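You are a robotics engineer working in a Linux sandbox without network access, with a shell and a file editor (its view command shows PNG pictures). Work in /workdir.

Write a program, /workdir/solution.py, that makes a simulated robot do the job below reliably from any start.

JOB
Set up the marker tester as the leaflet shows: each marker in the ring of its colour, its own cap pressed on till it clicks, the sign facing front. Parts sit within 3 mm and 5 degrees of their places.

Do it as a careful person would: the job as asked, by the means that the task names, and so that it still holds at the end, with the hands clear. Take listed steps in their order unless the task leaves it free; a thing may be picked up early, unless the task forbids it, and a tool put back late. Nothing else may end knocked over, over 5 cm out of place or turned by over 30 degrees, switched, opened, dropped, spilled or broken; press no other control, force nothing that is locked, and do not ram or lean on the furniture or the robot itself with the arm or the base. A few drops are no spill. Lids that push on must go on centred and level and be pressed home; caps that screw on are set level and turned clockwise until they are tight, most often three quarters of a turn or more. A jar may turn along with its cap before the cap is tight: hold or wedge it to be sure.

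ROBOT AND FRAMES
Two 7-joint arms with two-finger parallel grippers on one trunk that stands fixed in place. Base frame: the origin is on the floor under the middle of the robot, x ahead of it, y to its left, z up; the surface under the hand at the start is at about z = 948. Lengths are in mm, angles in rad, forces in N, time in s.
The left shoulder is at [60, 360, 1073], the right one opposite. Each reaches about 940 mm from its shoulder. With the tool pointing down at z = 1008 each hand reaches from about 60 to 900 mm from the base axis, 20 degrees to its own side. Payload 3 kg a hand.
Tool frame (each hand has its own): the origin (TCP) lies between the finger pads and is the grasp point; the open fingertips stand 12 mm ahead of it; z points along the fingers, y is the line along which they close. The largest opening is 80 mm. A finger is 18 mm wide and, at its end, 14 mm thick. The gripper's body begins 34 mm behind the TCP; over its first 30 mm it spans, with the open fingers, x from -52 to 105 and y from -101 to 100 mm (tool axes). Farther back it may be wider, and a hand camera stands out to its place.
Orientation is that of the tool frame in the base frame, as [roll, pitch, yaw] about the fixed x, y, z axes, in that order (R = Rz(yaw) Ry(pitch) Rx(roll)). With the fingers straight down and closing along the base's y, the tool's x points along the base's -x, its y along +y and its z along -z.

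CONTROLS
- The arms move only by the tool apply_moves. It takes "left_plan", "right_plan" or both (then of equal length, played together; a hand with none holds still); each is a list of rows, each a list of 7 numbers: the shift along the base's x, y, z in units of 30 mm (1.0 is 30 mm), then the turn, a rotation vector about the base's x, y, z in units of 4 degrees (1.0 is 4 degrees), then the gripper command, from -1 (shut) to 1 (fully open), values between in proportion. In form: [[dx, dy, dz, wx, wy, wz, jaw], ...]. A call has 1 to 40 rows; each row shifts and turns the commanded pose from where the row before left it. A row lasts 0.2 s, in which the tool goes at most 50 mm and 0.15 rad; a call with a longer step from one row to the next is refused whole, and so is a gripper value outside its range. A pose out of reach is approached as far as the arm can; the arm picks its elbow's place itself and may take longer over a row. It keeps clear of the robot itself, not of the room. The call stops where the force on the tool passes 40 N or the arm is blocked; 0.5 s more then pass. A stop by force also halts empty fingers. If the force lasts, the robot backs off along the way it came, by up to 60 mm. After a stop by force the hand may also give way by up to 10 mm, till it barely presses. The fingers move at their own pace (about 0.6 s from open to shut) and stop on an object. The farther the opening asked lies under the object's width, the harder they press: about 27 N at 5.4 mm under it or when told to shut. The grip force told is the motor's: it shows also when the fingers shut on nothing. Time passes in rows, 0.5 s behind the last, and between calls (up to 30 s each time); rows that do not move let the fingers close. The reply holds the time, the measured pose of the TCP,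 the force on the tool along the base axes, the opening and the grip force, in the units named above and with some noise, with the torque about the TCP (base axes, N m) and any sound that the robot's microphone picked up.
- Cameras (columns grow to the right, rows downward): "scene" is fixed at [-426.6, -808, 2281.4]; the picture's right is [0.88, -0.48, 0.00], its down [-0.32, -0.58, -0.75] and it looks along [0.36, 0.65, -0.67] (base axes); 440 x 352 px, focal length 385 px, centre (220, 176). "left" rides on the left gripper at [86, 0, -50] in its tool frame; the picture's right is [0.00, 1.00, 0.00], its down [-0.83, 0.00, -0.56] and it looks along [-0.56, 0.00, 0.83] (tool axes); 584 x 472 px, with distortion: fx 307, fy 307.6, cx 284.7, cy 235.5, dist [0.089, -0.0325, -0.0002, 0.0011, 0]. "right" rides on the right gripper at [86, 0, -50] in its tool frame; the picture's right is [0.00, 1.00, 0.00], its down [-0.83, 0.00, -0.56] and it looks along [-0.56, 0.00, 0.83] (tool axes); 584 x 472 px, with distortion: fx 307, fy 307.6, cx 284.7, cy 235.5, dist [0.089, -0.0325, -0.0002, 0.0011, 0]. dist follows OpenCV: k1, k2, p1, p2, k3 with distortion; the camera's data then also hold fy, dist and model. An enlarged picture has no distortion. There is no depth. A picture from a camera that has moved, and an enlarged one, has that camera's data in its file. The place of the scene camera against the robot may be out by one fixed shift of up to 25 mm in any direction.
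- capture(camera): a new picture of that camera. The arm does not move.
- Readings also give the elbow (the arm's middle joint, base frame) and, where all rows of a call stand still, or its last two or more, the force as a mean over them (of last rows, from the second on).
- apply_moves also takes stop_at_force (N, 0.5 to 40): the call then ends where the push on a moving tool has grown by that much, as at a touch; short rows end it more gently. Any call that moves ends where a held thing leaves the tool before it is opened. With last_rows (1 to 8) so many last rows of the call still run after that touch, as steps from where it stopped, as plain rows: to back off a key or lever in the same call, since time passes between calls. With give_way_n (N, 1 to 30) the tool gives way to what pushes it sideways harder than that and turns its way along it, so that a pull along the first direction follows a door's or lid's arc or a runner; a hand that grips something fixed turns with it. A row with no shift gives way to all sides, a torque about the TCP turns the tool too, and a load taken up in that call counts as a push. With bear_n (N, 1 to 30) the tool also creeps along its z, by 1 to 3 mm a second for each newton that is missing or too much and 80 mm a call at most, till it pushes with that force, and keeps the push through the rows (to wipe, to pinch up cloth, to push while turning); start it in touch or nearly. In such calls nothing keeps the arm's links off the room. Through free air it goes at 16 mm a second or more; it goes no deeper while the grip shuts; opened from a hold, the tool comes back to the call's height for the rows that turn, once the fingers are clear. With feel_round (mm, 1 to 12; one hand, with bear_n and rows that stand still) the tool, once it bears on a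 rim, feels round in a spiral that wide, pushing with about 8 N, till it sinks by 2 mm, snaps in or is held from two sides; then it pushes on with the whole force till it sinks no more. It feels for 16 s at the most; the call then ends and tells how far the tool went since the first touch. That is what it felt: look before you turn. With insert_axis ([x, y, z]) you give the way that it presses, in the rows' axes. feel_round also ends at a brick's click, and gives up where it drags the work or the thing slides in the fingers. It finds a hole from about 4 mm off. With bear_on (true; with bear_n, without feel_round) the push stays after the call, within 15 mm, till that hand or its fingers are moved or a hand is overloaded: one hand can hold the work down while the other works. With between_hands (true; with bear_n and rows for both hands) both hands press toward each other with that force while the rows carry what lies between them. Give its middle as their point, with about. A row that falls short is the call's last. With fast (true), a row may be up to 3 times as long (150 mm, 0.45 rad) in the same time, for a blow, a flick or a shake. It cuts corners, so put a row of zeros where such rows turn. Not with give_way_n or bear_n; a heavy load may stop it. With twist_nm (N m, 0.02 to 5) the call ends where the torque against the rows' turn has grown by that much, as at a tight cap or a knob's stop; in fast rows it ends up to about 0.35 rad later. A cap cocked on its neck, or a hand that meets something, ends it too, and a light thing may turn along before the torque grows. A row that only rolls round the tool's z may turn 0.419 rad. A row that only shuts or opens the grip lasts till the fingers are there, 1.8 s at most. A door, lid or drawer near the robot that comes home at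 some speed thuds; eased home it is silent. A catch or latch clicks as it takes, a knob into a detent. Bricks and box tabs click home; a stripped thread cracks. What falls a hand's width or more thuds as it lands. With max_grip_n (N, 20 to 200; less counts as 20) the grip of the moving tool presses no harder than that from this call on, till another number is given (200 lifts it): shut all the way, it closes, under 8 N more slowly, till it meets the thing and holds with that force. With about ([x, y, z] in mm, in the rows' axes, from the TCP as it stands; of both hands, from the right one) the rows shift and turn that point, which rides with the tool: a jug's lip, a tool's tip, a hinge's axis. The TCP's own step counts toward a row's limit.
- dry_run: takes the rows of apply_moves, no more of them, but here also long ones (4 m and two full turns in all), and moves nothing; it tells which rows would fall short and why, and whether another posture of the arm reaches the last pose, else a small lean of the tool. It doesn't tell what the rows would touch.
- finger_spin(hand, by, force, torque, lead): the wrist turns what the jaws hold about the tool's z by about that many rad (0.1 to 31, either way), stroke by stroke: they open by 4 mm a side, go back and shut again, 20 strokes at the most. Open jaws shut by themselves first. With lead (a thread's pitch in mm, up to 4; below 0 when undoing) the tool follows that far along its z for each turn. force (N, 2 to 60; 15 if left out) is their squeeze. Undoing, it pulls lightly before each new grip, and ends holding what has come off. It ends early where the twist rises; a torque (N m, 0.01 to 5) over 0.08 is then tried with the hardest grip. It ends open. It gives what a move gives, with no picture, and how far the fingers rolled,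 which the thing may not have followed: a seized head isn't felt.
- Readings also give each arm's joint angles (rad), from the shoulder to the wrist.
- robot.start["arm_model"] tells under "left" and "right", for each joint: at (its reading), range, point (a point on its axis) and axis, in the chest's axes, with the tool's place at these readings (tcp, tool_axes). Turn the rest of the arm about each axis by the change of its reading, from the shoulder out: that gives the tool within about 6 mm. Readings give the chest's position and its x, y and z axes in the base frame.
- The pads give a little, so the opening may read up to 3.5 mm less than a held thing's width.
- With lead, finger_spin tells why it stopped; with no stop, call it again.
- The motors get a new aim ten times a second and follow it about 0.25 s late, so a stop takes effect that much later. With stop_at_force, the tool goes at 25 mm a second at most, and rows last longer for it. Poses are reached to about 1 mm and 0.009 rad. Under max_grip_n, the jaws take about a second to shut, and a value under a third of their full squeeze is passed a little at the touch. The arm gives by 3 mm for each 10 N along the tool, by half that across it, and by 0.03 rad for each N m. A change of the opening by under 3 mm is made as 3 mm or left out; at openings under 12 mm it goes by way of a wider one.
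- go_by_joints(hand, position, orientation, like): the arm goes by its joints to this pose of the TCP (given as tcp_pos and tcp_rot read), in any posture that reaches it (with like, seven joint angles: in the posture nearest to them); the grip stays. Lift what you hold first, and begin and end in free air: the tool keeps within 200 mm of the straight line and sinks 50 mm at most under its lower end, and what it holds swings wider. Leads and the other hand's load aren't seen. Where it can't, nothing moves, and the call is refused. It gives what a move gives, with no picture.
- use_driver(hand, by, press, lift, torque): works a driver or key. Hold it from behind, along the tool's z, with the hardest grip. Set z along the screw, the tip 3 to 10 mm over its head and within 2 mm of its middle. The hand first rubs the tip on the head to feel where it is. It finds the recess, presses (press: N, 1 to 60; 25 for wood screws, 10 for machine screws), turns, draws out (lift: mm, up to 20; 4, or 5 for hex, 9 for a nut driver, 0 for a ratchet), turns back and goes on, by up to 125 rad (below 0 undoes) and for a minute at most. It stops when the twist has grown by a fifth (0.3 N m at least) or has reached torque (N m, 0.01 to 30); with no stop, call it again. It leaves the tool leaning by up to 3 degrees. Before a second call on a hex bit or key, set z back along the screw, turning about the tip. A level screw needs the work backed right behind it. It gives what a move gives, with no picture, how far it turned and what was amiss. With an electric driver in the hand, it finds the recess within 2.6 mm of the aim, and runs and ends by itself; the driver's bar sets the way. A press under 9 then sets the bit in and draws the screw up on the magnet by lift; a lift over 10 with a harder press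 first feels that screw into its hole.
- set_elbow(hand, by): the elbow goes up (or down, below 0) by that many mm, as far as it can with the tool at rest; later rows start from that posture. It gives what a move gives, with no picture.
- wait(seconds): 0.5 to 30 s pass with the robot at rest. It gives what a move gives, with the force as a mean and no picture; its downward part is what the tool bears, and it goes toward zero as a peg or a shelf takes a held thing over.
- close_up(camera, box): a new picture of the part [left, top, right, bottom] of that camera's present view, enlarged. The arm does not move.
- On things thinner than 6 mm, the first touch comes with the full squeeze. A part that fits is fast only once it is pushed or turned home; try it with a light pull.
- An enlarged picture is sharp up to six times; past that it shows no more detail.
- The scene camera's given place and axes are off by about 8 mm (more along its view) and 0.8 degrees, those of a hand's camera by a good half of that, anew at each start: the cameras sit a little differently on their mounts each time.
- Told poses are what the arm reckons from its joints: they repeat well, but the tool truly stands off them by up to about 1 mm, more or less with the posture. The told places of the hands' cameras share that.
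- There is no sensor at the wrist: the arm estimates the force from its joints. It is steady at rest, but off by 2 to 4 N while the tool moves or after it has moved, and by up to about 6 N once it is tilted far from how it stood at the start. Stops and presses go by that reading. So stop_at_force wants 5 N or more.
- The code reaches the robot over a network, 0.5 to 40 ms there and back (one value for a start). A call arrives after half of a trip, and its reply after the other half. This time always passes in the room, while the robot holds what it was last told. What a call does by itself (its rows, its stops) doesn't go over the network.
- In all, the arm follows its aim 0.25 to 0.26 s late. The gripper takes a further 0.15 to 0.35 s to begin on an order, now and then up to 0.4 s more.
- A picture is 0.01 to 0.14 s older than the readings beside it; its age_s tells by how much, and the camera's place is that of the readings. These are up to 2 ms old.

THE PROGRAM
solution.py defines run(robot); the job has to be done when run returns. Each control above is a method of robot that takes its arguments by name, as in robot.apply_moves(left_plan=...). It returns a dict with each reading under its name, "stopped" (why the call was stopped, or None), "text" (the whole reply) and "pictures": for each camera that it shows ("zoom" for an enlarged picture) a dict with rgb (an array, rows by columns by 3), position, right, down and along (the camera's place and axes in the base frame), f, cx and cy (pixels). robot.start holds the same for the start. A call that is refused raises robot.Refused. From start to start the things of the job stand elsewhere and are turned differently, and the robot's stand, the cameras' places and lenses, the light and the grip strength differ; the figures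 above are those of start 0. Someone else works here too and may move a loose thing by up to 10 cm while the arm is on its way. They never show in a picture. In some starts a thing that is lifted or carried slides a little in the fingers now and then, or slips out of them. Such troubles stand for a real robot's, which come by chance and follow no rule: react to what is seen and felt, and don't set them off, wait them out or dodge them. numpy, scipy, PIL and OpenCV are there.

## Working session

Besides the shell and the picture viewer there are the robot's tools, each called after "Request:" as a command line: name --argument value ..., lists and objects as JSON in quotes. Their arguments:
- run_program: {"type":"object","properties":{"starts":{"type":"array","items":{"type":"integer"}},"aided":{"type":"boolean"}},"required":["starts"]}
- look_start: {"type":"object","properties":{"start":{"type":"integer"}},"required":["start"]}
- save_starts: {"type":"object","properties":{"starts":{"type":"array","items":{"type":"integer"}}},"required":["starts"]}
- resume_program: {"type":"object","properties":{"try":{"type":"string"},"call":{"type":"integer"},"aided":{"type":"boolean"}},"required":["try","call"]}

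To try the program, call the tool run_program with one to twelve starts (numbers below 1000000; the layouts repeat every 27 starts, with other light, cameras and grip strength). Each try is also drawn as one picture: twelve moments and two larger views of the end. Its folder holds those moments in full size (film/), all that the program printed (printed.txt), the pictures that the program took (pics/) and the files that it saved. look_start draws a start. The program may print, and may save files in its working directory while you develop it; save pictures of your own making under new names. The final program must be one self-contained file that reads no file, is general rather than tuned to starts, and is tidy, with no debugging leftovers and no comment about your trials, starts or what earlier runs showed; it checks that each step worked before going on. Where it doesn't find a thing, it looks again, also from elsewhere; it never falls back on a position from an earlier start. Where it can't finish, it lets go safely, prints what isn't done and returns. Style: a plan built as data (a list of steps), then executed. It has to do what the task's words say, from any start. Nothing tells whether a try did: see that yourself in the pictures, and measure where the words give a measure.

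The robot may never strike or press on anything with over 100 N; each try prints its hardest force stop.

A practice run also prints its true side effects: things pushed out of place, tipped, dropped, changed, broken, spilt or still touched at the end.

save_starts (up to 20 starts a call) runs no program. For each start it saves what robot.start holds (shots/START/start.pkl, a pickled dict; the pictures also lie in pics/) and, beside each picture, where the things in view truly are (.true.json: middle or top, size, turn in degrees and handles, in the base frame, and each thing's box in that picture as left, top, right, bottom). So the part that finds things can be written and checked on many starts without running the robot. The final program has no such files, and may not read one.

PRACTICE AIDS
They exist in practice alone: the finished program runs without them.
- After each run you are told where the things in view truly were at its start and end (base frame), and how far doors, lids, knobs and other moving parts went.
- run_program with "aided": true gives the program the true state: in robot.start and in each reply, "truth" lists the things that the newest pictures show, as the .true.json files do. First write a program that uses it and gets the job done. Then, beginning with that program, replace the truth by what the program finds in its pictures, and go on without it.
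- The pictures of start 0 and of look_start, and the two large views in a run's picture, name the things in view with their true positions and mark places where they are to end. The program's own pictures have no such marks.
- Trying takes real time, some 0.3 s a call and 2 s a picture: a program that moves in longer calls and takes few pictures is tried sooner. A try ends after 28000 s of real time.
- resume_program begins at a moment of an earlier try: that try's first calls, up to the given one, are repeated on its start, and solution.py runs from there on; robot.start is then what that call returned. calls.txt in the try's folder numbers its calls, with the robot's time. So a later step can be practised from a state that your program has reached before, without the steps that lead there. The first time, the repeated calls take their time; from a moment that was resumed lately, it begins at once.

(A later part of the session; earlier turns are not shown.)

```bash
cd /workdir; cat dev/p3.py
```

```text
# ---------------------------------------------------------------- grips

APPROACH = 45.0    # parts are taken and set down along an upright stroke of this length
STAGING = grid((-130,), (-70, -20, 30, 80), (0,))    # free places on the board for changing the grip


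@dataclass
class Grip:
    tools: Pose       # tool poses that all give this hold
    openings: np.ndarray
    hold: Pose
    width: float
    cost: float


def standing_grips(part, final):
    shape = part.shape
    upside_down = end_for_end(Pose(), shape) if part.pose.axis[2] < 0 else Pose()
    spins = Pose(np.zeros((36, 3)), about("z", np.arange(0, 360, 10)))
    for depth, tilt in grid((10, 14, 18), range(25, 61, 5) if final else range(-20, 51, 10)):
        R = pointing(0, tilt)
        tool = Pose((shape.length - depth) * UP - PAD_MIDDLE * R[:, 2], R)
        yield Grip(part.pose @ upside_down @ spins @ tool, np.full(36, shape.width + 12), (upside_down @ tool).inverse(),
                   shape.width, ((tilt - 40) / 20) ** 2 * final + abs(depth - 13) / 5)


def lying_grips(part, final, tight):
    """Grips with the fingertips just off the ground: across the rod, perhaps askew or leaning, or end to end."""
    shape, flat = part.shape, Pose(R=about("y", -90))
    if final:
        ways = grid(shape.length - np.array((10, 14, 18)), (0,), range(-55, -24, 5), (0,), (3,))
    else:
        spread, tilts = shape.length / 2 + np.arange(-18, 19, 4.5), range(-55, 56, 10) if tight else range(-50, 51, 10)
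        ways = np.vstack([grid(spread, (0, 180), tilts, (0,), (2.5, 4)), grid(spread, (0, 180), tilts, (-6, 6), (2.5,))]
                         + [grid(spread, (0, 180), tilts, (-11, 11), (0.5,))] * tight)
        if shape is CAP:
            ways = np.vstack([ways, grid((shape.length / 2,), (-90, 90), tilts, (0,), (3, 5))])
    for along, azimuth, tilt, lean, gap in ways:
        across = azimuth % 180 == 0
        skews = np.array([0] if final else [0, -10, 10, -20, 20, -30, 30, -40, 40, -50, 50][:11 if across else 5 + 2 * tight])
        width = shape.width if across else shape.length
        openings = (4.5 if tight else 8) + width / np.cos(np.radians(skews)) + 18 * abs(np.tan(np.radians(skews)))
        R = about("x", lean) @ pointing(azimuth + skews, tilt)
        height = gap - shape.width / 2 - fingertip_height(R[0])
        tools = flat @ Pose(np.tile(about("x", lean) @ (along, 0, height), (len(skews), 1)), R)
        cost = ((tilt + 42) / 20) ** 2 if final else abs(along - shape.length / 2) / 8 + abs(tilt) / 20
        yield Grip(part.pose @ tools, openings, tools[0].inverse(), width, cost + abs(lean) / 2 + max(gap - 3, 0))


def sign_grips(part):
    """Grips on the upper part of either side."""
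    for side, height, tilt in grid((-1, 1), (163, 140, 120), range(40, 81, 5)):
        tool = Pose((0, side * (SIGN_HALF_WIDTH - 12), height), pointing(-90 * side, tilt))
        yield Grip(batch([part.pose @ tool]), np.array([24.0]), tool.inverse(), SIGN.width,
                   ((tilt - 55) / 20) ** 2 + (163 - height) / 30)


def grips(part, final, tight):
    """The ways to take a part; the final ones let the hand's camera watch it go into its place."""
    ways = (sign_grips(part) if part.shape is SIGN else standing_grips(part, final) if part.upright
            else lying_grips(part, final, tight))
    return [grip for grip in ways if hand_distance(grip.hold(part.shape.surface), 80).min() > 4]


def placing(tool, hold, point, axis, spins=0.0):
    """Tool poses that bring a held part's foot to a point and its axis to a direction, then spun about the vertical."""
    R = about("z", spins) @ turn(swing(tool.R @ hold.axis, axis)) @ tool.R
    return Pose(point - R @ hold.p, R)


def settled(pose):
    """A rod's pose spun about its axis so that, if it lies, its x points down."""
    if abs(pose.axis[2]) > 0.7:
        return pose
    return Pose(pose.p, about("z", heading(pose.axis)) @ about("y", np.degrees(np.arccos(pose.axis[2]))))


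@dataclass
class Transfer:
    part: Part
    final: bool    # to the part's own place, not to a free spot
    hand: Hand
    grip: Grip
    choice: int
    place: Pose
    cost: float


# ---------------------------------------------------------------- the bench: what is known, and getting about on it

STANDING_SPREAD, LYING_SPREAD = np.array([[1, 1, 0.3, 0.5, 0.5, 0.01], [0.2, 1.5, 1.5, 3, 0.35, 0.01]])
EXITS = [(0, 0, 50), (0, 0, 110), (0, 0, 180), (-110, 0, 30), (-170, 0, 110), (-240, 0, 190)]
LOOKING_HEIGHT = 195.0
RECOGNISED = 0.55    # the quality of a fit from which a thing counts as found
RACK_AREA = grid((-125, 80), (150, 260), (0, 110))
PEG_AREA = grid((-135, 95), (-260, -110), (0, 45))
SEARCH_AREAS = [grid((x - 130, x + 130), (y - 170, y + 170), (0,)) for x in (-30, -200) for y in (0, -230, 230)]
RING_AREA = grid((-55, 35), (-74, 74), (45,))
RING_VIEWS = [(0, 12, 250, 270), (0, 12, 250, -270), (-45, 46, 195, 0),    # aside, slant, height, further breadth taken in
              (-25, 46, 95, 0), (0, 12, 95, 0), (30, 36, 95, 0), (45, 56, 195, 0)]


class Bench:
    def __init__(self, robot):
        self.left, self.right = self.hands = Hand(robot, "left"), Hand(robot, "right")
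        self.other = dict(zip(self.hands, self.hands[::-1]))
        self.chance = np.random.default_rng(0)
        self.kit, self.stand_known, self.surveyed = None, True, False
        self.parts = {(shape, ring): Part(shape, ring=ring) for shape in (MARKER, CAP) for ring in range(len(RINGS))}
        self.parts[SIGN, None] = Part(SIGN)

    @property
    def holder(self):
        """Where the sign stands in its holder."""
        return self.kit @ Pose(np.mean(HOLDER, axis=1) * (1, 1, 0), about("z", -90))

    def goal(self, part):
        """Where a part belongs."""
        if part.shape is SIGN:
            return self.kit @ Pose(SLOT_FLOOR)
        return self.kit @ Pose(RINGS[part.ring] + UP * (BARREL_LENGTH * (part.shape is CAP) - HOLE_DEPTH))

    def in_place(self, part):
        """Whether a part's pose is that of its place. The sign, which could lean in its slot, has to stand quite upright."""
        goal = self.goal(part)
        offset = np.linalg.norm(part.middle - goal((0, 0, part.shape.length / 2)))
        if part.shape is SIGN:
            return offset < 2.8 and np.linalg.norm(turn_vector(goal.R.T @ part.pose.R)) < 1.9
        return offset < 4 and part.pose.axis[2] > np.cos(np.radians(5))

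    def seen_parts(self, without=None):
        return np.vstack([np.zeros((0, 3))] + [part.pose(part.shape.surface) for part in self.parts.values()
                                               if part.pose and part is not without])

    def cloud(self, without=None):
        """Points on everything that the hands must not touch; until the survey is over, the stores count as full."""
        return np.vstack([self.kit(FIXTURES), self.seen_parts(without)] + [self.kit(STORES)] * (not self.surveyed))

    def ground(self, point):
        return self.kit.p[2] + support_height(self.kit.inverse()([point]))[0]

    def in_sight(self, part):
        """A test for which points on a part are hidden neither by other things nor by the camera's own fingers."""
        cloud = np.vstack([self.kit(FIXTURES), self.seen_parts(part)])

        def test(view, points):
            ends = points + 12 * unit(view.camera.p - points)
            gaps = segment_distance(cloud[cloud[:, 2] > points[:, 2].min()], ends, np.broadcast_to(view.camera.p, ends.shape))
            local = self.kit.inverse()(points)
            return (gaps > 4.5) & (local[:, 2] > support_height(local) - 2.5) & past_fingers(view, points)

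        return test

    def nearer_hand(self, point):
        return self.left if self.kit.inverse()(point)[1] > -100 else self.right

    # -- routes

    def routes(self, hand, start, goal, vias):
        """Short and roomy routes by way of some of these poses, the best first: the stops, and where to go slowly."""
        cloud = np.vstack([self.cloud(hand.held), self.other[hand].surface()])
        floor = min(self.kit.p[2], self.ground(goal.p), self.ground(start.p))
        load = hand.held and (hand.held.shape, hand.hold)

        def room(tools):
            room = hand.clearance(tools, cloud, floor, hand.reading("opening"), load)
            if load:
                carried = tools @ hand.hold
                room = np.minimum(room, (carried.R[:, 2] @ load[0].outline.T).min(1) + carried.p[:, 2] - floor)
            return np.where(hand.ease(tools) < min(2, hand.ease(start) - 3), -np.inf, room)

        stops = batch([start, goal, *vias])
        rooms = room(stops)
        least = min(6, *rooms[:2]) - 0.7
        stops = stops[rooms >= least]
        places = np.column_stack([stops.p, 100 * stops.axis, hand.roll(stops)])
        costs, tight = np.linalg.norm(places - places[:, None], axis=2) + 15, {}
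        while np.isfinite(least) and len(tight) < 900:
            before, path = dijkstra(costs, indices=0, return_predecessors=True)[1], [1]
            while path[0] > 0:
                path.insert(0, before[path[0]])
            if path[0]:
                return
            legs = list(zip(path, path[1:]))
            fresh = [leg for leg in legs if leg not in tight]
            for a, b in fresh:
                rooms = room(batch(hand.between(stops[a], stops[b], 14, 6)))
                costs[a, b] += np.inf if rooms.min() < least else 6 * np.maximum(16 - rooms, 0).sum()
                tight[a, b] = rooms.min() < 20
            if not fresh or len(tight) > 40 and all(costs[leg] < np.inf for leg in legs):
                yield [stops[i] for i in path[1:]], [tight[leg] for leg in legs]
                costs[max(legs, key=costs.__getitem__)] = np.inf

    def go(self, hand, goal, alone=True):
        """Takes a hand to a pose. Unless both are needed, the other one makes way first."""
        if alone:
            self.park(self.other[hand])
        ends = hand.pose, goal

        def via(end, offset, outward):
            return Pose(end.p + offset, turn(outward * swing(end.axis, pointing(hand.azimuth_to(end.p), 35)[:, 2])) @ end.R)

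        plain = [via(end, offset, 0) for end in ends for offset in EXITS]
        varied = [via(end, self.chance.uniform((-120, -70, 0), (20, 70, 200)) * self.chance.uniform(), self.chance.uniform() ** 2)
                  for end in 70 * ends]
        for vias in (plain, plain + varied):
            for stops, slow in itertools.islice(self.routes(hand, *ends, vias), 4):
                if hand.can_follow(stops):
                    return hand.follow(stops, slow)
        raise NoRoute(f"the {hand.side} hand found no route")

    def park(self, hand):
        rest = Pose(hand.shoulder + (370, 50 * hand.outward, 200), DOWN)
        if hand.miss(rest) > 15:
            self.go(hand, rest, alone=False) if self.kit else hand.follow([rest], [False])

    # -- looking

    def look(self, hand, points, *wishes, part=None, alone=True, height=LOOKING_HEIGHT):
        """A picture of some points from above a height, along a ray as near as may be to a wish (azimuth, slant)."""
        target = points.mean(0)
        azimuth, slant, lag, back = grid(range(-180, 180, 10), (12, 24, 36, 46, 56, 64), (12, 25, 45), (1.7, 2.2)).T
        R, rays = pointing(azimuth, slant - lag), pointing(azimuth, slant)[..., 2]
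        drop = (R[:, 2] @ (np.vstack([HAND_CORNERS, (0, 0, 18)]) - hand.eye.p).T).min(1)
        distance = np.maximum((self.kit.p[2] + height - drop - target[2]) / -rays[:, 2],
                              back * np.linalg.norm(points - target, axis=1).max())
        eyes = target - distance[:, None] * rays
        tools = Pose(eyes - R @ hand.eye.p, R)
        wished = pointing(*np.array(wishes, float).T)[..., 2]
        ease = hand.ease(tools)
        cost = np.degrees(np.arccos(np.clip(rays @ wished.T, -1, 1))).min(1) + abs(lag - 25) / 4 + 200 / np.maximum(ease, 1)
        framed = (points - eyes[:, None]) @ R @ hand.eye.R
        cost += 4 * back + 40 * np.maximum(abs(framed[..., :2] / framed[..., 2:]) - (0.85, 0.68), 0).max((1, 2))
        best = [i for i in np.argsort(cost)[:240] if ease[i] > 10]
        cloud = self.cloud(part)
        if part and best:
            sight = segment_distance(cloud[cloud[:, 2] > target[2]], target - 22 * rays[best], eyes[best])
            cost[best] += 5 * np.maximum(12 - sight, 0)
        partner = [] if alone else [self.other[hand].surface() + lift * UP for lift in (-APPROACH, 0, APPROACH)]
        room = hand.clearance(tools[best], np.vstack([self.cloud(), *partner]), self.kit.p[2], 80)
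        for i in sorted(np.array(best)[room > 20], key=lambda i: cost[i])[:12]:
            try:
                self.go(hand, tools[i], alone)
            except NoRoute:
                continue
            hand.open(80.0)
            return hand.picture(points)
        raise Trouble(f"the {hand.side} hand found no place to look from")

    def find_stand(self):
        """Finds the stand roughly, and balances each camera's colours on the board."""
        for hand in self.hands:
            self.park(hand)
        for hand, (x, y, azimuth) in itertools.product(self.hands, [(540, 180, -20), (500, 20, -10), (520, 380, -15)]):
            hand.follow([Pose((x, y * hand.outward, TABLE_HEIGHT + 330), pointing(azimuth * hand.outward, 5))], [False])
            view = hand.picture()
            hand.gain = hand.gain * 112 / np.percentile(view.rgb[..., 1], 70)
            self.kit = search_stand(View(view.picture, gain=hand.gain))
            if self.kit:
                return
            if y > 300:
                self.park(hand)
        raise Trouble("the stand was not found")

    def balance_colours(self, hand):
        view = self.look(hand, self.kit(SEARCH_AREAS[0]), (hand.azimuth_to(self.kit.p), 36))
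        pixels = view.project(self.kit(grid(range(-160, 131, 5), range(-295, 296, 5), (0,))))
        board = view.read(view.rgb, pixels[view.shows(pixels)])
        lit = board[np.argsort(board[:, 1])][int(0.7 * len(board)):int(0.9 * len(board))]
        hand.gain = hand.gain * BOARD_RGB / np.median(lit, axis=0)

    def calibrate(self):
        """Fits the stand's pose and both cameras' mounts to the rings as seen from several sides, far and near."""
        sights = []
        for hand in self.hands:
            self.balance_colours(hand)
            for aside, slant, height, breadth in RING_VIEWS:
                frame = self.kit(np.vstack([RING_AREA, RING_AREA + (0, breadth, 0)]))
                view = self.look(hand, frame, (hand.azimuth_to(self.kit.p) + aside, slant), height=height)
                rough = search_stand(view)
                if not rough:
                    continue
                colours = read_ring_colours(view, rough)
                found = fit([view], ring_bodies(colours), rough, np.array([8, 8, 8, 2, 2, 3]), usable=past_fingers)
                if found.quality > 0.6:
                    sights.append((hand, view, view.project(found.pose(RINGS)), colours))
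            if sum(sight[0] is hand for sight in sights) < 4:
                raise Trouble(f"the {hand.side} camera did not see the rings well enough")

        def kit_from(values):
            return self.kit @ Pose(values[12:15], about("z", values[15]))

        def residuals(values):
            mounts = dict(zip(self.hands, values[:12].reshape(2, 6)))
            rings = kit_from(values)(RINGS)
            gaps = [(view.project(rings, view.told.nudged(mounts[hand])) - pixels) / view.scale(rings)[:, None]
                    for hand, view, pixels, _ in sights]
            return np.append(np.ravel(gaps) / 0.5, values / (*2 * (5, 5, 10, 0.7, 0.7, 0.7), 30, 30, 10, 10))

        values = least_squares(residuals, np.zeros(16), loss="soft_l1").x
        self.left.mount, self.right.mount = values[:12].reshape(2, 6)
        self.kit = kit_from(values)
        readings = [colours for *_, colours in sights]
        for (shape, ring), part in self.parts.items():
            part.colour = None if shape is SIGN else max(readings, key=readings.count)[ring]

    def track_stand(self, views, guess):
        """Corrects the kit's pose, and with it all that is on the board, by the rings. Tells whether they were seen."""
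        rings = ring_bodies([self.parts[MARKER, ring].colour for ring in range(len(RINGS))])
        found = fit(views, rings, guess, np.array([2, 2, 0.4, 0.01, 0.01, 0.7]), usable=self.in_sight(None))
        if found.quality > 0.3:
            shift, self.kit = found.pose @ self.kit.inverse(), found.pose
            for part in self.parts.values():
                if part.pose and all(part is not hand.held for hand in self.hands):
                    part.pose = shift @ part.pose
        return found.quality > 0.3

    def recheck_stand(self):
        """Looks whether the board has been shifted."""
        views = [self.look(self.left, self.kit(SEARCH_AREAS[0]), (azimuth, 12)) for azimuth in (-40, 0)]
        guesses = filter(None, itertools.chain([self.kit], map(search_stand, views)))
        self.stand_known = any(self.track_stand(views, guess) for guess in guesses)
        if not self.stand_known:
            raise Trouble("the stand was not found again")

    def best_fit(self, part, views, guesses, slack=1.0):
        """Fits a marker or cap near the best of some guesses, with more or less slack."""
        fits = [fit(views, part.bodies, settled(guess), slack * (STANDING_SPREAD if abs(guess.axis[2]) > 0.7 else LYING_SPREAD),
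                    usable=self.in_sight(part)) for guess in guesses]
        return max(fits, key=lambda found: found.quality)

    def accept(self, part, found, least):
        """Takes a fit for a marker's or cap's pose if its quality is more than the least. Tells whether it was."""
        part.known = found.quality > least
        if part.known:
            part.pose = settled(found.pose)
            rest = self.ground(part.middle) + part.shape.width / 2
            if abs(part.pose.axis[2]) < 0.07 and abs(part.middle[2] - rest) < 2:
                part.pose = settled(Pose(np.append(part.pose.p[:2], rest), turn(swing(UP, part.pose.axis * (1, 1, 0)))))
        return part.known

    def confirm(self, part, views):
        """Tells whether a marker or cap is still where it was, and corrects its pose."""
        guesses = [part.pose @ Pose((0, 0, slide)) for slide in ((0,) if part.upright else (0, -8, 8))]
        return self.accept(part, self.best_fit(part, views, guesses), 0.45)

    def recognise(self, part, views, may_lean):
        """Looks for a marker or cap in these pictures. Tells whether it is there."""
        others = [self.kit(ring_band(RING_OUTSIDE + 2, RINGS[part.ring]))]
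        others += [other.pose(other.shape.surface) for other in self.parts.values()
                   if other.known and other.colour == part.colour]
        guesses = search_rod(views, part, self.kit, others, False) + [self.goal(part)]
        found = self.best_fit(part, views, guesses, 2.5)
        if found.quality < (0.8 if may_lean else RECOGNISED):
            guesses += search_rod(views, part, self.kit, others, True) if may_lean else []
            freer = self.best_fit(part, views, guesses, 10)
            leans = 0.14 < abs(freer.pose.axis[2]) < 0.99
            if found.quality < RECOGNISED or leans and freer.quality > found.quality + 0.08:
                found = freer
        if self.accept(part, found, RECOGNISED):
            on_peg = np.linalg.norm(self.kit(PEGS) - part.pose.p, axis=1).min() < 5
            part.ends_known = part.shape is MARKER or (part.upright and on_peg) or self.in_place(part)
        return part.known

    def find(self, part):
        """Searches for a marker or cap: where it was last, where its kind is kept, then all round."""
        areas = [self.kit(area) for area in (RACK_AREA if part.shape is MARKER else PEG_AREA, *SEARCH_AREAS)]
        if part.pose:
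            last = np.append(part.middle[:2], self.kit.p[2])
            areas = [last + grid((-110, 110), (-110, 110), (0, 60))] + sorted(areas, key=lambda a: np.linalg.norm(a.mean(0) - last))
        for area in areas:
            hand, views = self.nearer_hand(area.mean(0)), []
            for azimuth, slant in ((-50, 36), (5, 30), (-20, 12)):
                views.append(self.look(hand, area, (azimuth, slant)))
                if any(self.recognise(part, [other, views[-1]], may_lean=True) for other in views[:-1]):
                    return
        raise Trouble(f"the {part} was not found")

    def tell_ends(self, cap):
        """Looks at a loose cap's ends until it is clear which is the mouth."""
        hand, views, evidence = self.nearer_hand(cap.middle), [], 0
        way = heading(cap.pose.axis)
        wishes = [[(way, 56), (way + 180, 56)], [(way + 25, 46), (way + 205, 46)], [(way - 25, 56), (way + 155, 56)]]
        for wish in [[(0, 12)], [(-40, 24)]] if cap.upright else wishes:
            views.append(self.look(hand, cap.middle + grid(*3 * [(-30, 30)]), *wish, part=cap))
            if not self.confirm(cap, views):
                raise Trouble(f"the {cap} is no longer where it was")
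            evidence = mouth_evidence(views, cap, self.in_sight(cap))
            if abs(evidence) >= 1:
                break
        if evidence < 0:
            cap.pose = settled(end_for_end(cap.pose, CAP))
        cap.ends_known = abs(evidence) >= 1

    def sight_sign(self, sign, hand, guess, starts, alone=True):
        """Fits the sign near a guess in pictures from two sides. Gives its pose, or None, and the pictures.

        Near the slot the pictures also take in the rings, so that sign and stand are measured together.
        """
        at_stand = np.linalg.norm(guess.p - self.kit(SLOT_FLOOR)) < 2 * APPROACH
        frame = np.vstack([guess(SIGN.outline)] + [self.kit(RING_AREA)] * int(at_stand))
        azimuths = (-75 * hand.outward, -25 * hand.outward) if at_stand else (-65, -25)
        views = [self.look(hand, frame, (azimuth, 56), alone=alone) for azimuth in azimuths]
        if at_stand:
            self.track_stand(views, self.kit)
        spread, usable = np.array([2, 5, 4, 3, 2, 1]), self.in_sight(sign)
        best = fit(views, sign.bodies, guess, spread, (3, 1.5, 0.8), usable)
        for start in starts:
            if best.quality > 0.75:
                break
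            best = max(best, fit(views, sign.bodies, guess, spread, (4, 2, 0.8), usable, np.array(start, float)),
                       key=lambda found: found.quality)
        return best.pose if best.quality > 0.5 else None, views

    def find_sign(self, sign):
        """Finds the sign standing in its holder or in the slot, and which of its faces is printed."""
        starts = [(2.5 * lean, y, 0, 0, 1.6 * lean, 0) for y, lean in grid((0, -6, 6), (0, -1.5, 1.5))]
        for seat, hand in ((self.holder, self.right), (self.goal(sign), self.left)):
            pose, views = self.sight_sign(sign, hand, seat, starts)
            if pose:
                sign.pose = pose if shows_print(views, pose) else pose @ Pose(R=about("z", 180))
                sign.known = sign.ends_known = True
                return
        raise Trouble("the sign was not found")

    # -- choosing grips

    def rate(self, hand, tools, openings, cloud, floor, load=None):
        """What it costs to come down to these tool poses: much where room or reach is scarce."""
        ease = np.minimum(hand.ease(tools), hand.ease(tools.raised(APPROACH)))
        room = np.where(ease > 3, FAR, 0)
        away = np.linalg.norm(cloud - tools.p.mean(0), axis=1)
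        near, around = cloud[away < 50], cloud[away < 380]
        for points, lift in ((near, 0), (around[::7], 0), (around, 0), (around, APPROACH), (around, APPROACH / 2)):
            left = np.nonzero(room > 0.8)[0]
            if len(points) and len(left):
                room[left] = np.minimum(room[left], hand.clearance(
                    tools[left].raised(lift), points, floor, np.broadcast_to(openings, len(room))[left], load))
        sideways = np.cross(unit(tools.p - hand.shoulder), tools.axis)[:, 2]
        return np.where(room > 0.8, 30 / np.maximum(room, 0.8) + 40 / np.maximum(ease, 3) + 6 * sideways ** 2, np.inf)

    def free_spots(self, part, tool, hold, standing):
        """Tool poses that stand or lay a held rod on the board, and how poorly each serves the next grip."""
        axis, spins = tool.R @ hold.axis, np.arange(0, 360, 10)
        level = UP if standing else unit((axis if abs(axis[2]) < 0.7 else np.sign(axis[2]) * tool.axis) * (1, 1, 0))
        turned = placing(tool, hold, np.zeros(3), level, spins)
        ways, spots = (turned @ hold).axis, self.kit(STAGING)
        rest = 0 if standing else part.shape.width / 2
        drop = max(2 - rest - turned.p[0, 2] - min(fingertip_height(turned.R[0]), *HAND_CORNERS @ turned.R[0, 2]), 0)
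        feet = (spots + (rest + drop) * UP)[:, None] - (0 if standing else ways * part.shape.length / 2)
        loose = [other.middle for other in self.parts.values() if other.pose and not other.done]
        gaps = np.linalg.norm((loose - spots[:, None])[..., :2], axis=2).min(1, keepdims=True)
        askew = abs(wrap(heading(-ways) - self.left.azimuth_to(spots)[:, None] - 10)) * (not standing)
        return (Pose((turned.p + feet).reshape(-1, 3), np.tile(turned.R, (len(spots), 1, 1))),
                np.ravel(np.maximum(125 - gaps, 0) / 6 + askew / 12 + 2 * max(drop - 6, 0)))

    def rate_places(self, hand, part, tool, hold, width, final):
        """The best tool pose for setting a held part down, in its own place or on the board, and what it costs."""
        goal, load = self.goal(part), None if final else (part.shape, hold)
        if part.shape is SIGN:
            choices = [(batch([goal @ hold.inverse()]), 0)]
        elif final:
            choices = [(placing(tool, hold, goal.p, UP, np.arange(0, 360, 10)), 0)]
        else:
            can_stand = part.shape is CAP and (tool.R @ hold.axis)[2] > 0.7
            choices = [self.free_spots(part, tool, hold, standing) for standing in [True] * int(can_stand) + [False]]
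        for places, cost in choices:
            cost = cost + self.rate(hand, places, width + 12, self.cloud(part), self.kit.p[2], load)
            if cost.min() < np.inf:
                break
        return places[cost.argmin()], cost.min()

    def wedging(self, part, options):
        """For each tool pose of these grips, how deep a lying rod would be swung into its neighbours by the fingers."""
        if part.upright:
            return 0
        held = batch([part.pose] + [(grip.tools @ grip.hold)[i] for grip in options for i in range(len(grip.openings))])
        cloud, radius = self.cloud(part), part.shape.width / 2
        gaps = segment_distance(cloud[np.linalg.norm(cloud - part.middle, axis=1) < 120],
                                held.p + radius / 2 * held.axis, held.p + (part.shape.length - radius / 2) * held.axis)
        return np.maximum(min(gaps[0], radius) - gaps[1:], 0)

    def plan_transfer(self, part, final, tight=False):
        """The best way for either hand to take a part to its place or, if not final, to a free spot."""
        options, best = grips(part, final, tight), None
        if not options:
            return None
        tools = Pose(np.vstack([grip.tools.p for grip in options]), np.vstack([grip.tools.R for grip in options]))
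        openings = np.concatenate([grip.openings for grip in options])
        floor = min(self.kit.p[2], self.ground(part.middle))
        wedging, picks = self.wedging(part, options), []
        for hand in self.hands:
            costs = self.rate(hand, tools, openings, self.cloud(part), floor) + 2 * wedging
            journey = np.linalg.norm(hand.pose.p - part.middle) / 300
            for grip, cost in zip(options, np.split(costs, np.cumsum([len(grip.openings) for grip in options]))):
                crosses_over = part.shape is SIGN and grip.hold.inverse().p[1] * hand.outward < 0
                if not crosses_over:
                    cost = cost + (grip.openings - grip.openings.min()) / 3
                    variety = self.chance.uniform(0, 3) * max(part.troubles - 1, 0)
                    picks.append((cost.min() + grip.cost + journey + variety, hand, grip, cost.argmin()))
        for cost, hand, grip, choice in sorted(picks, key=lambda pick: pick[0]):
            if cost + 1.5 >= (best.cost if best else np.inf):
                break
            place, more = self.rate_places(hand, part, grip.tools[choice], grip.hold, grip.width, final)
            if cost + more < (best.cost if best else np.inf):
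                best = Transfer(part, final, hand, grip, choice, place, cost + more)
        return best
```

```bash
cd /workdir; cat dev/p4.py; cat dev/dbg.py; cat dev/lg.sh
```

```text
# ---------------------------------------------------------------- handling

MOST_TRIES = 8
MARKER_HOVER = 70.0    # from this height a marker neither hides its ring nor, if it has slid, touches the stand


def surroundings(part, margin=8):
    """Points that frame a part in a picture."""
    return (part.pose(part.shape.surface)[:, None] + margin * grid(*3 * [(-1, 1)])).reshape(-1, 3)


def choose_transfer(bench, part):
    """Straight to the part's place if that is easy, else to a free spot; if it is boxed in, a neighbour goes first."""
    direct = bench.plan_transfer(part, final=True)
    if direct and (direct.cost < 12 or part.shape is SIGN):
        return direct
    if part.shape is not SIGN:
        relay = bench.plan_transfer(part, final=False) or bench.plan_transfer(part, final=False, tight=True)
        if direct and not (relay and relay.cost + 6 < direct.cost):
            return direct
        if relay and relay.cost < 30:
            return relay
        gaps = {other: np.linalg.norm((other.middle - part.middle)[:2]) for other in bench.parts.values()
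                if other.known and not other.done and other is not part and other.shape is not SIGN}
        for other in sorted(gaps, key=gaps.get):
            if gaps[other] < 90 and (clearing := bench.plan_transfer(other, final=False)):
                return clearing
        if relay:
            return relay
    part.known = False
    raise Trouble(f"there is no room to take the {part}")


def take(bench, transfer):
    """Comes down on a part, after a last look at it, and shuts the fingers on it."""
    part, hand, grip = transfer.part, transfer.hand, transfer.grip
    pick, opening = grip.tools[transfer.choice], grip.openings[transfer.choice]
    hand.open(min(opening, hand.opening))
    bench.go(hand, pick.raised(APPROACH))
    hand.open(opening)
    if part.shape is not SIGN:
        before = part.pose
        if not bench.confirm(part, [hand.picture(surroundings(part))]):
            raise Trouble(f"the {part} is no longer where it was")
        pick = part.pose @ before.inverse() @ pick
        if hand.clearance(batch([pick]), bench.cloud(part), bench.ground(part.middle) - 50, opening)[0] < 0:
            raise Trouble(f"the {part} has shifted too close to something")
    hand.follow([pick.raised(APPROACH)], within=1)
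    if not hand.feel(pick) and hand.pose.p[2] > pick.p[2] + 0.7:
        hand.feel(pick)
    if hand.pose.p[2] > pick.p[2] + 2.5:
        part.known = False
        raise Trouble(f"the hand met something on its way down to the {part}")
    hand.grip(part, pick, grip.hold, grip.width)


def let_go(hand):
    if hand.held and hand.held.shape is not SIGN:
        hand.held.pose = settled(hand.held.pose)
    hand.open(min(max(hand.reading("opening"), 11) + 13, 80))
    hand.rise(APPROACH)


def set_down(bench, hand, place):
    bench.go(hand, place.raised(APPROACH))
    hand.feel(place.raised(-1.2))
    let_go(hand)


def sight_held_rod(bench, hand):
    """Measures in one picture how the rod sits in the fingers and where it has to go. Gives that goal."""
    part, goal = hand.held, bench.goal(hand.held)
    if part.shape is MARKER:
        seat = Part(MARKER, part.colour, pose=goal.raised(HOLE_DEPTH))
        bodies = [(lathe([(0, RING_OUTSIDE)], 64), part.colour)]
    else:
        seat = bench.parts[MARKER, part.ring]
        bodies = seat.bodies
    view = hand.picture(np.vstack([surroundings(part), seat.pose(bodies[0][0])]))
    pose = fit_held_rod(view, part, view.tool @ hand.hold)
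    if not pose:
        raise Trouble(f"the {part} is not seen in the fingers")
    hand.hold, part.pose = view.tool.inverse() @ pose, pose
    found = fit([view], bodies, seat.pose, np.array([1, 1, 0.5, 0.5, 0.5, 0.01]), (4, 2, 1, 0.5), bench.in_sight(seat))
    if found.quality < 0.35:
        seat.known = seat.done = bench.stand_known = False
        raise Trouble(f"the place for the {part} is not where it was")
    return Pose((found.pose @ seat.pose.inverse() @ goal).p, goal.R)


def sight_held_sign(bench, hand):
    """Lets the other camera measure how the sign sits in the fingers, and where the slot is. Gives that goal."""
    slides = [(0, y, z, tip, 0, 0) for y, z, tip in grid((0, -7, 7), (0, -7, 7), (0, -5, 5))]
    pose, _ = bench.sight_sign(hand.held, bench.other[hand], hand.pose @ hand.hold, slides, alone=False)
    if not pose:
        raise Trouble("the sign is not seen in the fingers")
    hand.hold = hand.pose.inverse() @ pose
    return bench.goal(hand.held)


def insert(bench, hand, place):
    """Lowers the held part into its place, as deep as it goes under a light touch."""
    part = hand.held
    for attempt, aside in enumerate((0, 0, 1, -1, 0)):
        high = part.shape is MARKER and hand.ease(place.raised(MARKER_HOVER)) > 5
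        bench.go(hand, place.raised(MARKER_HOVER if high else APPROACH), alone=not attempt)
        if part.shape is SIGN:
            place = sight_held_sign(bench, hand) @ Pose((aside, 0, 0)) @ hand.hold.inverse()
        else:
            goal = sight_held_rod(bench, hand)
            place = placing(place, hand.hold, goal.p + aside * unit(place.axis * (1, 1, 0)), UP)
        if bench.rate(hand, batch([place]), part.shape.width + 12, bench.cloud(part), bench.kit.p[2])[0] == np.inf:
            place, cost = bench.rate_places(hand, part, hand.pose, hand.hold, part.shape.width, final=True)
            if cost == np.inf:
                break
            continue
        hand.follow([place.raised(APPROACH)], within=0.7)
        part.clicked = False
        hand.feel(place.raised(-2))
        if part.clicked and part.shape is CAP or hand.pose.p[2] - place.p[2] < (10 if part.shape is CAP else 5):
            return
        hand.follow([place.raised(APPROACH)])
    part.ends_known = part.shape is not CAP
    raise Trouble(f"the {part} did not go into its place")


def finish_marker(bench, hand):
    """Lets go of a marker and looks whether it stays in its ring."""
    marker = hand.held
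    let_go(hand)
    marker.pose = bench.goal(marker)
    if not (bench.confirm(marker, [hand.picture(surroundings(marker))]) and bench.in_place(marker)):
        marker.known = False
        raise Trouble(f"the {marker} does not stand in its ring")
    marker.pose = bench.goal(marker)


def finish_cap(bench, hand):
    """Presses a cap home till it clicks, and lets go. One that stays silent time and again is left as it is."""
    cap = hand.held
    for force in (22, 28, 30):
        if not cap.clicked:
            hand.press_down(force)
    let_go(hand)
    cap.pose, cap.known = bench.goal(cap), cap.clicked
    if not cap.clicked and cap.troubles < MOST_TRIES // 2:
        raise Trouble(f"the {cap} did not click")


def finish_sign(bench, hand):
    """Lets go of the sign while it bears on a lip of its slot, which keeps it from leaning, and looks whether it did."""
    sign, middle = hand.held, hand.pose
    leans = [(2.5 * lean, 0, 0, 0, 1.6 * lean, 0) for lean in (-1.5, 1.5)]
    for attempt, way in enumerate(3 * (-3, 3)):
        if attempt:
            hand.play([middle])
            hand.open(0.0)
        hand.play([Pose(middle.p + share * way * bench.kit.R[:, 0], middle.R) for share in (1 / 3, 2 / 3, 1)])
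        hand.open(24.0)
        pose, _ = bench.sight_sign(sign, bench.other[hand], bench.goal(sign), leans, alone=False)
        sign.pose, sign.known = pose or sign.pose, bool(pose)
        if not sign.known or bench.in_place(sign):
            break
    hand.rise(APPROACH)
    if not (sign.known and bench.in_place(sign)):
        raise Trouble("the sign does not stand upright in its slot")


FINISH = {MARKER: finish_marker, CAP: finish_cap, SIGN: finish_sign}


def locate(bench, part):
    if not bench.stand_known:
        bench.recheck_stand()
    if not part.known:
        bench.find_sign(part) if part.shape is SIGN else bench.find(part)
    if not part.ends_known:
        bench.tell_ends(part)


def put_in_place(bench, part):
    """Takes a part to its place, on the way setting it down for a better grip where that is needed."""
    for _ in range(6):
        locate(bench, part)
        there = bench.in_place(part)
        if there and (part.shape is not CAP or part.clicked):
            return
        transfer = bench.plan_transfer(part, final=True) if there else choose_transfer(bench, part)
        if not transfer:
            break
        take(bench, transfer)
        if not there:
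            transfer.hand.rise(APPROACH)
            (insert if transfer.final else set_down)(bench, transfer.hand, transfer.place)
        if transfer.final:
            return FINISH[part.shape](bench, transfer.hand)
    raise Trouble(f"no good grip on the {part} was found")


def put_aside(bench, hand):
    """Sets a held part down: in its holder or on a free spot, or failing that right where the hand is."""
    part = hand.held
    try:
        if part.shape is SIGN:
            place = bench.holder @ hand.hold.inverse()
        else:
            place, cost = bench.rate_places(hand, part, hand.pose, hand.hold, hand.reading("opening"), final=False)
            if cost == np.inf:
                raise Trouble(f"there is no free spot for the {part}")
        set_down(bench, hand, place)
    except Trouble:
        for _ in range(3):
            if not hand.held or hand.feel(hand.pose.raised(-120)):
                break
        let_go(hand)
    part.known = False


def make_safe(bench):
    """Sets down whatever is still held and lifts the hands off the work."""
    for hand in bench.hands if bench.kit else ():
        try:
            if hand.held:
                put_aside(bench, hand)
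            elif hand.opening == 0:
                let_go(hand)
            elif hand.clearance(batch([hand.pose]), bench.cloud(), bench.kit.p[2], hand.reading("opening"))[0] < 8:
                hand.rise(25)
        except Exception as trouble:
            print("Trouble while making safe:", trouble)


def attempt(bench, action, *details):
    """Tells whether an action went through; if not, the hands are made safe."""
    try:
        action(bench, *details)
        return True
    except Exception as trouble:
        print("Trouble:", trouble)
        make_safe(bench)
        return False


# ---------------------------------------------------------------- the plan

def calibrate(bench):
    bench.find_stand()
    bench.calibrate()


def survey(bench):
    """Finds the sign, the caps and the markers."""
    bench.find_sign(bench.parts[SIGN, None])
    for shape, hand, area, wishes in ((CAP, bench.right, PEG_AREA, ((-50, 36), (15, 30))),
                                      (MARKER, bench.left, RACK_AREA, ((-50, 36), (-15, 50)))):
        views = [bench.look(hand, bench.kit(area), wish) for wish in wishes]
        parts = [part for part in bench.parts.values() if part.shape is shape]
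        for part in 2 * parts:
            if not part.known:
                bench.recognise(part, views, may_lean=False)
    for part in bench.parts.values():
        if not part.known:
            attempt(bench, Bench.find, part)
    bench.surveyed = True


def prepare(bench, action):
    return any(attempt(bench, action) for _ in range(3))


def place_all(bench, shape, rings):
    """Puts these parts in their places: a lost one first, else the nearest; one that failed twice waits for the others."""
    parts = [bench.parts[shape, ring] for ring in rings]
    while waiting := [part for part in parts if not part.done]:
        part = min(waiting, key=lambda part: (part.troubles // 2, part.known and 1 + part.middle[0]))
        if shape is CAP and not bench.parts[MARKER, part.ring].done:
            part = bench.parts[MARKER, part.ring]
        if part.troubles >= MOST_TRIES:
            return False
        part.done = attempt(bench, put_in_place, part)
        part.troubles += not part.done
    return True


PLAN = [(prepare, calibrate),
        (prepare, survey),
        (place_all, MARKER, ROWS[0]),
        (place_all, CAP, ROWS[0]),
        (place_all, MARKER, ROWS[1]),
        (place_all, CAP, ROWS[1]),
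        (place_all, SIGN, [None])]


def run(robot):
    bench = Bench(robot)
    for step, *details in PLAN:
        if not step(bench, *details):
            break
    for hand in 2 * bench.hands:
        attempt(bench, Bench.park, hand)
    left = [str(part) for part in bench.parts.values() if not part.done or part.shape is CAP and not part.clicked]
    print("Not done: " + ", ".join(left) if left else "The marker tester is set up.")


# ================================================================ DEV ONLY
import pickle as _pk, time as _tm, traceback as _tb, functools as _ft
np.set_printoptions(precision=1, suppress=True, linewidth=200)
_S = dict(n=0, f=0, truth=[], t0=_tm.time(), bench=None, quiet=0)
def _log(*a):
    b = _S['bench']; t = max(h.reply['time'] for h in b.hands) if b else 0
    with open('log.txt', 'a') as fh: _print('[%5.0f %4.0f]' % (t, _tm.time() - _S['t0']), *a, file=fh)
_print = print
class _Abort(BaseException): pass
def print(*a):
    _log('PRINT', *a); _print(*a, flush=True); _S['quiet'] += 1
    if a and a[0].startswith('Trouble') and not isinstance(a[-1], Trouble): _log(_tb.format_exc())
    if _S['quiet'] > 10: raise _Abort()
def _near(p, name):
    c = [t for t in _S['truth'] if name in t['name'] and 'centre' in t and (name != 'marker' or t['name'] == 'tester marker')]
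    if not c: return ''
    t = min(c, key=lambda t: np.linalg.norm(np.array(t['centre']) - p))
    return 'err %s (tilt %s yaw %s)' % (p - np.array(t['centre']), t['tilt'], t['yaw'] + 90)
def _pp(part):
    if not part.pose: return f'{part}: none'
    mid = part.pose((0, 0, 63.5)) if part.shape is MARKER else part.middle
    return '%s at %s tilt %.1f head %.0f %s' % (part, mid, np.degrees(np.arccos(np.clip(part.pose.axis[2], -1, 1))), heading(part.pose.axis), _near(mid, part.shape.name))
class _Robot:
    def __init__(s, r): s.r = r; s.start = r.start; s.Refused = r.Refused; s.n = 0
    def __getattr__(s, k):
        def call(**kw):
            if _tm.time() - _S['t0'] > 4500: raise _Abort()
            r = getattr(s.r, k)(**kw); s.n += 1
            if k in ('capture', 'close_up') and r.get('truth'): _S['truth'] = r['truth']
            if r.get('heard'): _log('   heard', r['heard'], 'call', s.n)
            if r.get('stopped'): _log('   stopped:', r['stopped'][:110], 'call', s.n)
            if k == 'dry_run' and 'fall short' in r['text']: _log('   dry:', r['text'][:200])
            return r
        return call
_pic = Hand.picture
def _picture(self, points=None):
    v = _pic(self, points); _S['n'] += 1; v.n = _S['n']
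    _pk.dump(dict(picture=v.picture, mount=self.mount, gain=self.gain, tool=(v.tool.p, v.tool.R), opening=v.opening, side=self.side, truth=_S['truth']), open('v%03d.pkl' % v.n, 'wb'))
    return v
Hand.picture = _picture
_fit = fit
def fit(views, bodies, guess, spread, reaches=(5, 2.5, 1.2, 0.7), usable=None, start=None):
    r = _fit(views, bodies, guess, spread, reaches, usable, start); _S['f'] += 1
    ims = []
    for v in views:
        im = np.ascontiguousarray(np.clip(v.rgb * 1.4, 0, 255).astype(np.uint8)[:, :, ::-1])
        ev = np.vstack([c for c, _ in bodies])
        for colour, pts, nrm in silhouette(v, bodies, r.pose, np.linalg.norm(np.ptp(ev, axis=0)) / 60):
            if not len(pts): continue
            P = r.pose(pts); px = v.project(P); keep = usable(v, P) if usable else np.ones(len(P), bool)
            found, good = find_edges(v, P, nrm, colour, reaches[-1])
            gap = abs(dot(px - found, nrm) / (v.scale(P) + 1.3))
            for q, k, g, d in zip(px, keep, good, gap):
                if abs(q).max() < 5000: cv2.circle(im, tuple(np.rint(q * 16).astype(int)), 18, (255, 0, 255) if not k else (0, 255, 0) if g and d < .5 else (0, 0, 255), -1, cv2.LINE_AA, 4)
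        cv2.putText(im, 'f%d v%d %s q%.2f' % (_S['f'], getattr(v, 'n', 0), bodies[0][1], r.quality), (4, 16), 0, .55, (0, 255, 255), 1)
        ims.append(cv2.resize(im, (584, 472)))
    cv2.imwrite('f%03d.jpg' % _S['f'], np.hstack(ims))
    d = guess.inverse() @ r.pose
    _log('      fit f%d v%s %s q%.2f m%.2f shift %s turn %s' % (_S['f'], [getattr(v, 'n', 0) for v in views], bodies[0][1], r.quality, r.misfit, d.p, turn_vector(d.R)))
    return r
def _wrap(owner, name, after=None, before=None):
    f = owner[name] if isinstance(owner, dict) else getattr(owner, name)
    @_ft.wraps(f)
    def g(*a, **k):
        if before: _log(name, before(*a, **k))
        r = f(*a, **k)
        if after: _log('  ', name, '->', after(r, *a, **k))
        return r
    owner.__setitem__(name, g) if isinstance(owner, dict) else setattr(owner, name, g)
def _tp(T): return '%s az %.0f tilt %.0f' % (T.p, heading(-T.R[:, 0]), np.degrees(np.arcsin(-T.R[2, 0])))
_G = globals()
_wrap(Bench, 'calibrate', lambda r, b: 'kit %s yaw %.2f L %s R %s gains %s %s %s' % (b.kit.p, heading(b.kit.R[:, 0]), np.round(b.left.mount, 2).tolist(), np.round(b.right.mount, 2).tolist(), np.round(b.left.gain, 2).tolist(), np.round(b.right.gain, 2).tolist(), [b.parts[CAP, i].colour for i in range(6)]))
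_wrap(Bench, 'track_stand', lambda r, b, *a: '%s kit %s yaw %.2f truth %s' % (r, np.round(b.kit.p, 2).tolist(), heading(b.kit.R[:, 0]), [(t['centre'], t['yaw']) for t in _S['truth'] if 'wooden' in t['name']]))
_wrap(Bench, 'find_stand', lambda r, b: (b.kit.p, heading(b.kit.R[:, 0])))
_wrap(Bench, 'accept', lambda r, b, part, *a, **k: (r, _pp(part)))
_wrap(Bench, 'find', lambda r, b, part: _pp(part), lambda b, part: str(part))
_wrap(Bench, 'find_sign', lambda r, b, part: _pp(part) + ' faces %.0f' % heading(-part.pose.R[:, 0]))
_wrap(Bench, 'tell_ends', lambda r, b, part: (part.ends_known, _pp(part)))
_wrap(Bench, 'sight_sign', lambda r, b, s, *a, **k: _pp(Part(SIGN, pose=r[0])))
_wrap(Bench, 'look', lambda r, b, h, *a, **k: 'v%d %s %s elbow %s' % (r.n, h.side, _tp(h.pose), h.reading('elbow')))
_wrap(_G, 'mouth_evidence', lambda r, *a: round(r, 2))
_wrap(_G, 'choose_transfer', lambda r, b, part: '%s final=%s %s cost %.1f open %.0f pick %s place %s' % (r.part, r.final, r.hand.side, r.cost, r.grip.openings[r.choice], _tp(r.grip.tools[r.choice]), _tp(r.place)))
_wrap(Hand, 'grip', lambda r, h, *a: 'opening %s at %s off %s elbow %s call %d' % (h.reading('opening'), h.pose.p, h.pose.p - a[1].p, h.reading('elbow'), h.robot.n))
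_wrap(Hand, 'feel', lambda r, h, goal: 'touched=%s off %s F %s' % (r, h.pose.p - goal.p, h.reading('contact_force')))
_wrap(Hand, 'press_down', lambda r, h, f: 'at %s F %s' % (h.pose.p, h.reading('contact_force')))
_wrap(_G, 'sight_held_rod', lambda r, b, h: 'goal off %s held %s pad at %.1f' % (r.p - b.goal(h.held).p, _pp(h.held), h.hold.inverse()((0, 0, 3))[2]), lambda b, h: 'pad at %.1f' % h.hold.inverse()((0, 0, 3))[2])
_wrap(_G, 'put_in_place', lambda r, b, part: 'DONE ' + _pp(part), lambda b, part: '%s call %d' % (part, b.left.robot.n))
_init = Bench.__init__
def _binit(self, robot):
    _init(self, robot); _S['bench'] = self
Bench.__init__ = _binit
_run = run
def run(robot):
    try: _run(_Robot(robot))
    except _Abort: _print('ABORTED')
    except Exception as e: _log(_tb.format_exc()); _print('CRASH', repr(e))
# lg.sh run pattern-from : compact log
grep -v "look ->" /workdir/runs/$1/log.txt | grep -v "fit f.*shift" | sed -n "/${2:-put_in_place}/,\$p" | sed 's/  */ /g; s/(True, //; s/ elbow \[[^]]*\]//; s/stopped in row/row/' | cut -c1-${3:-170}
```

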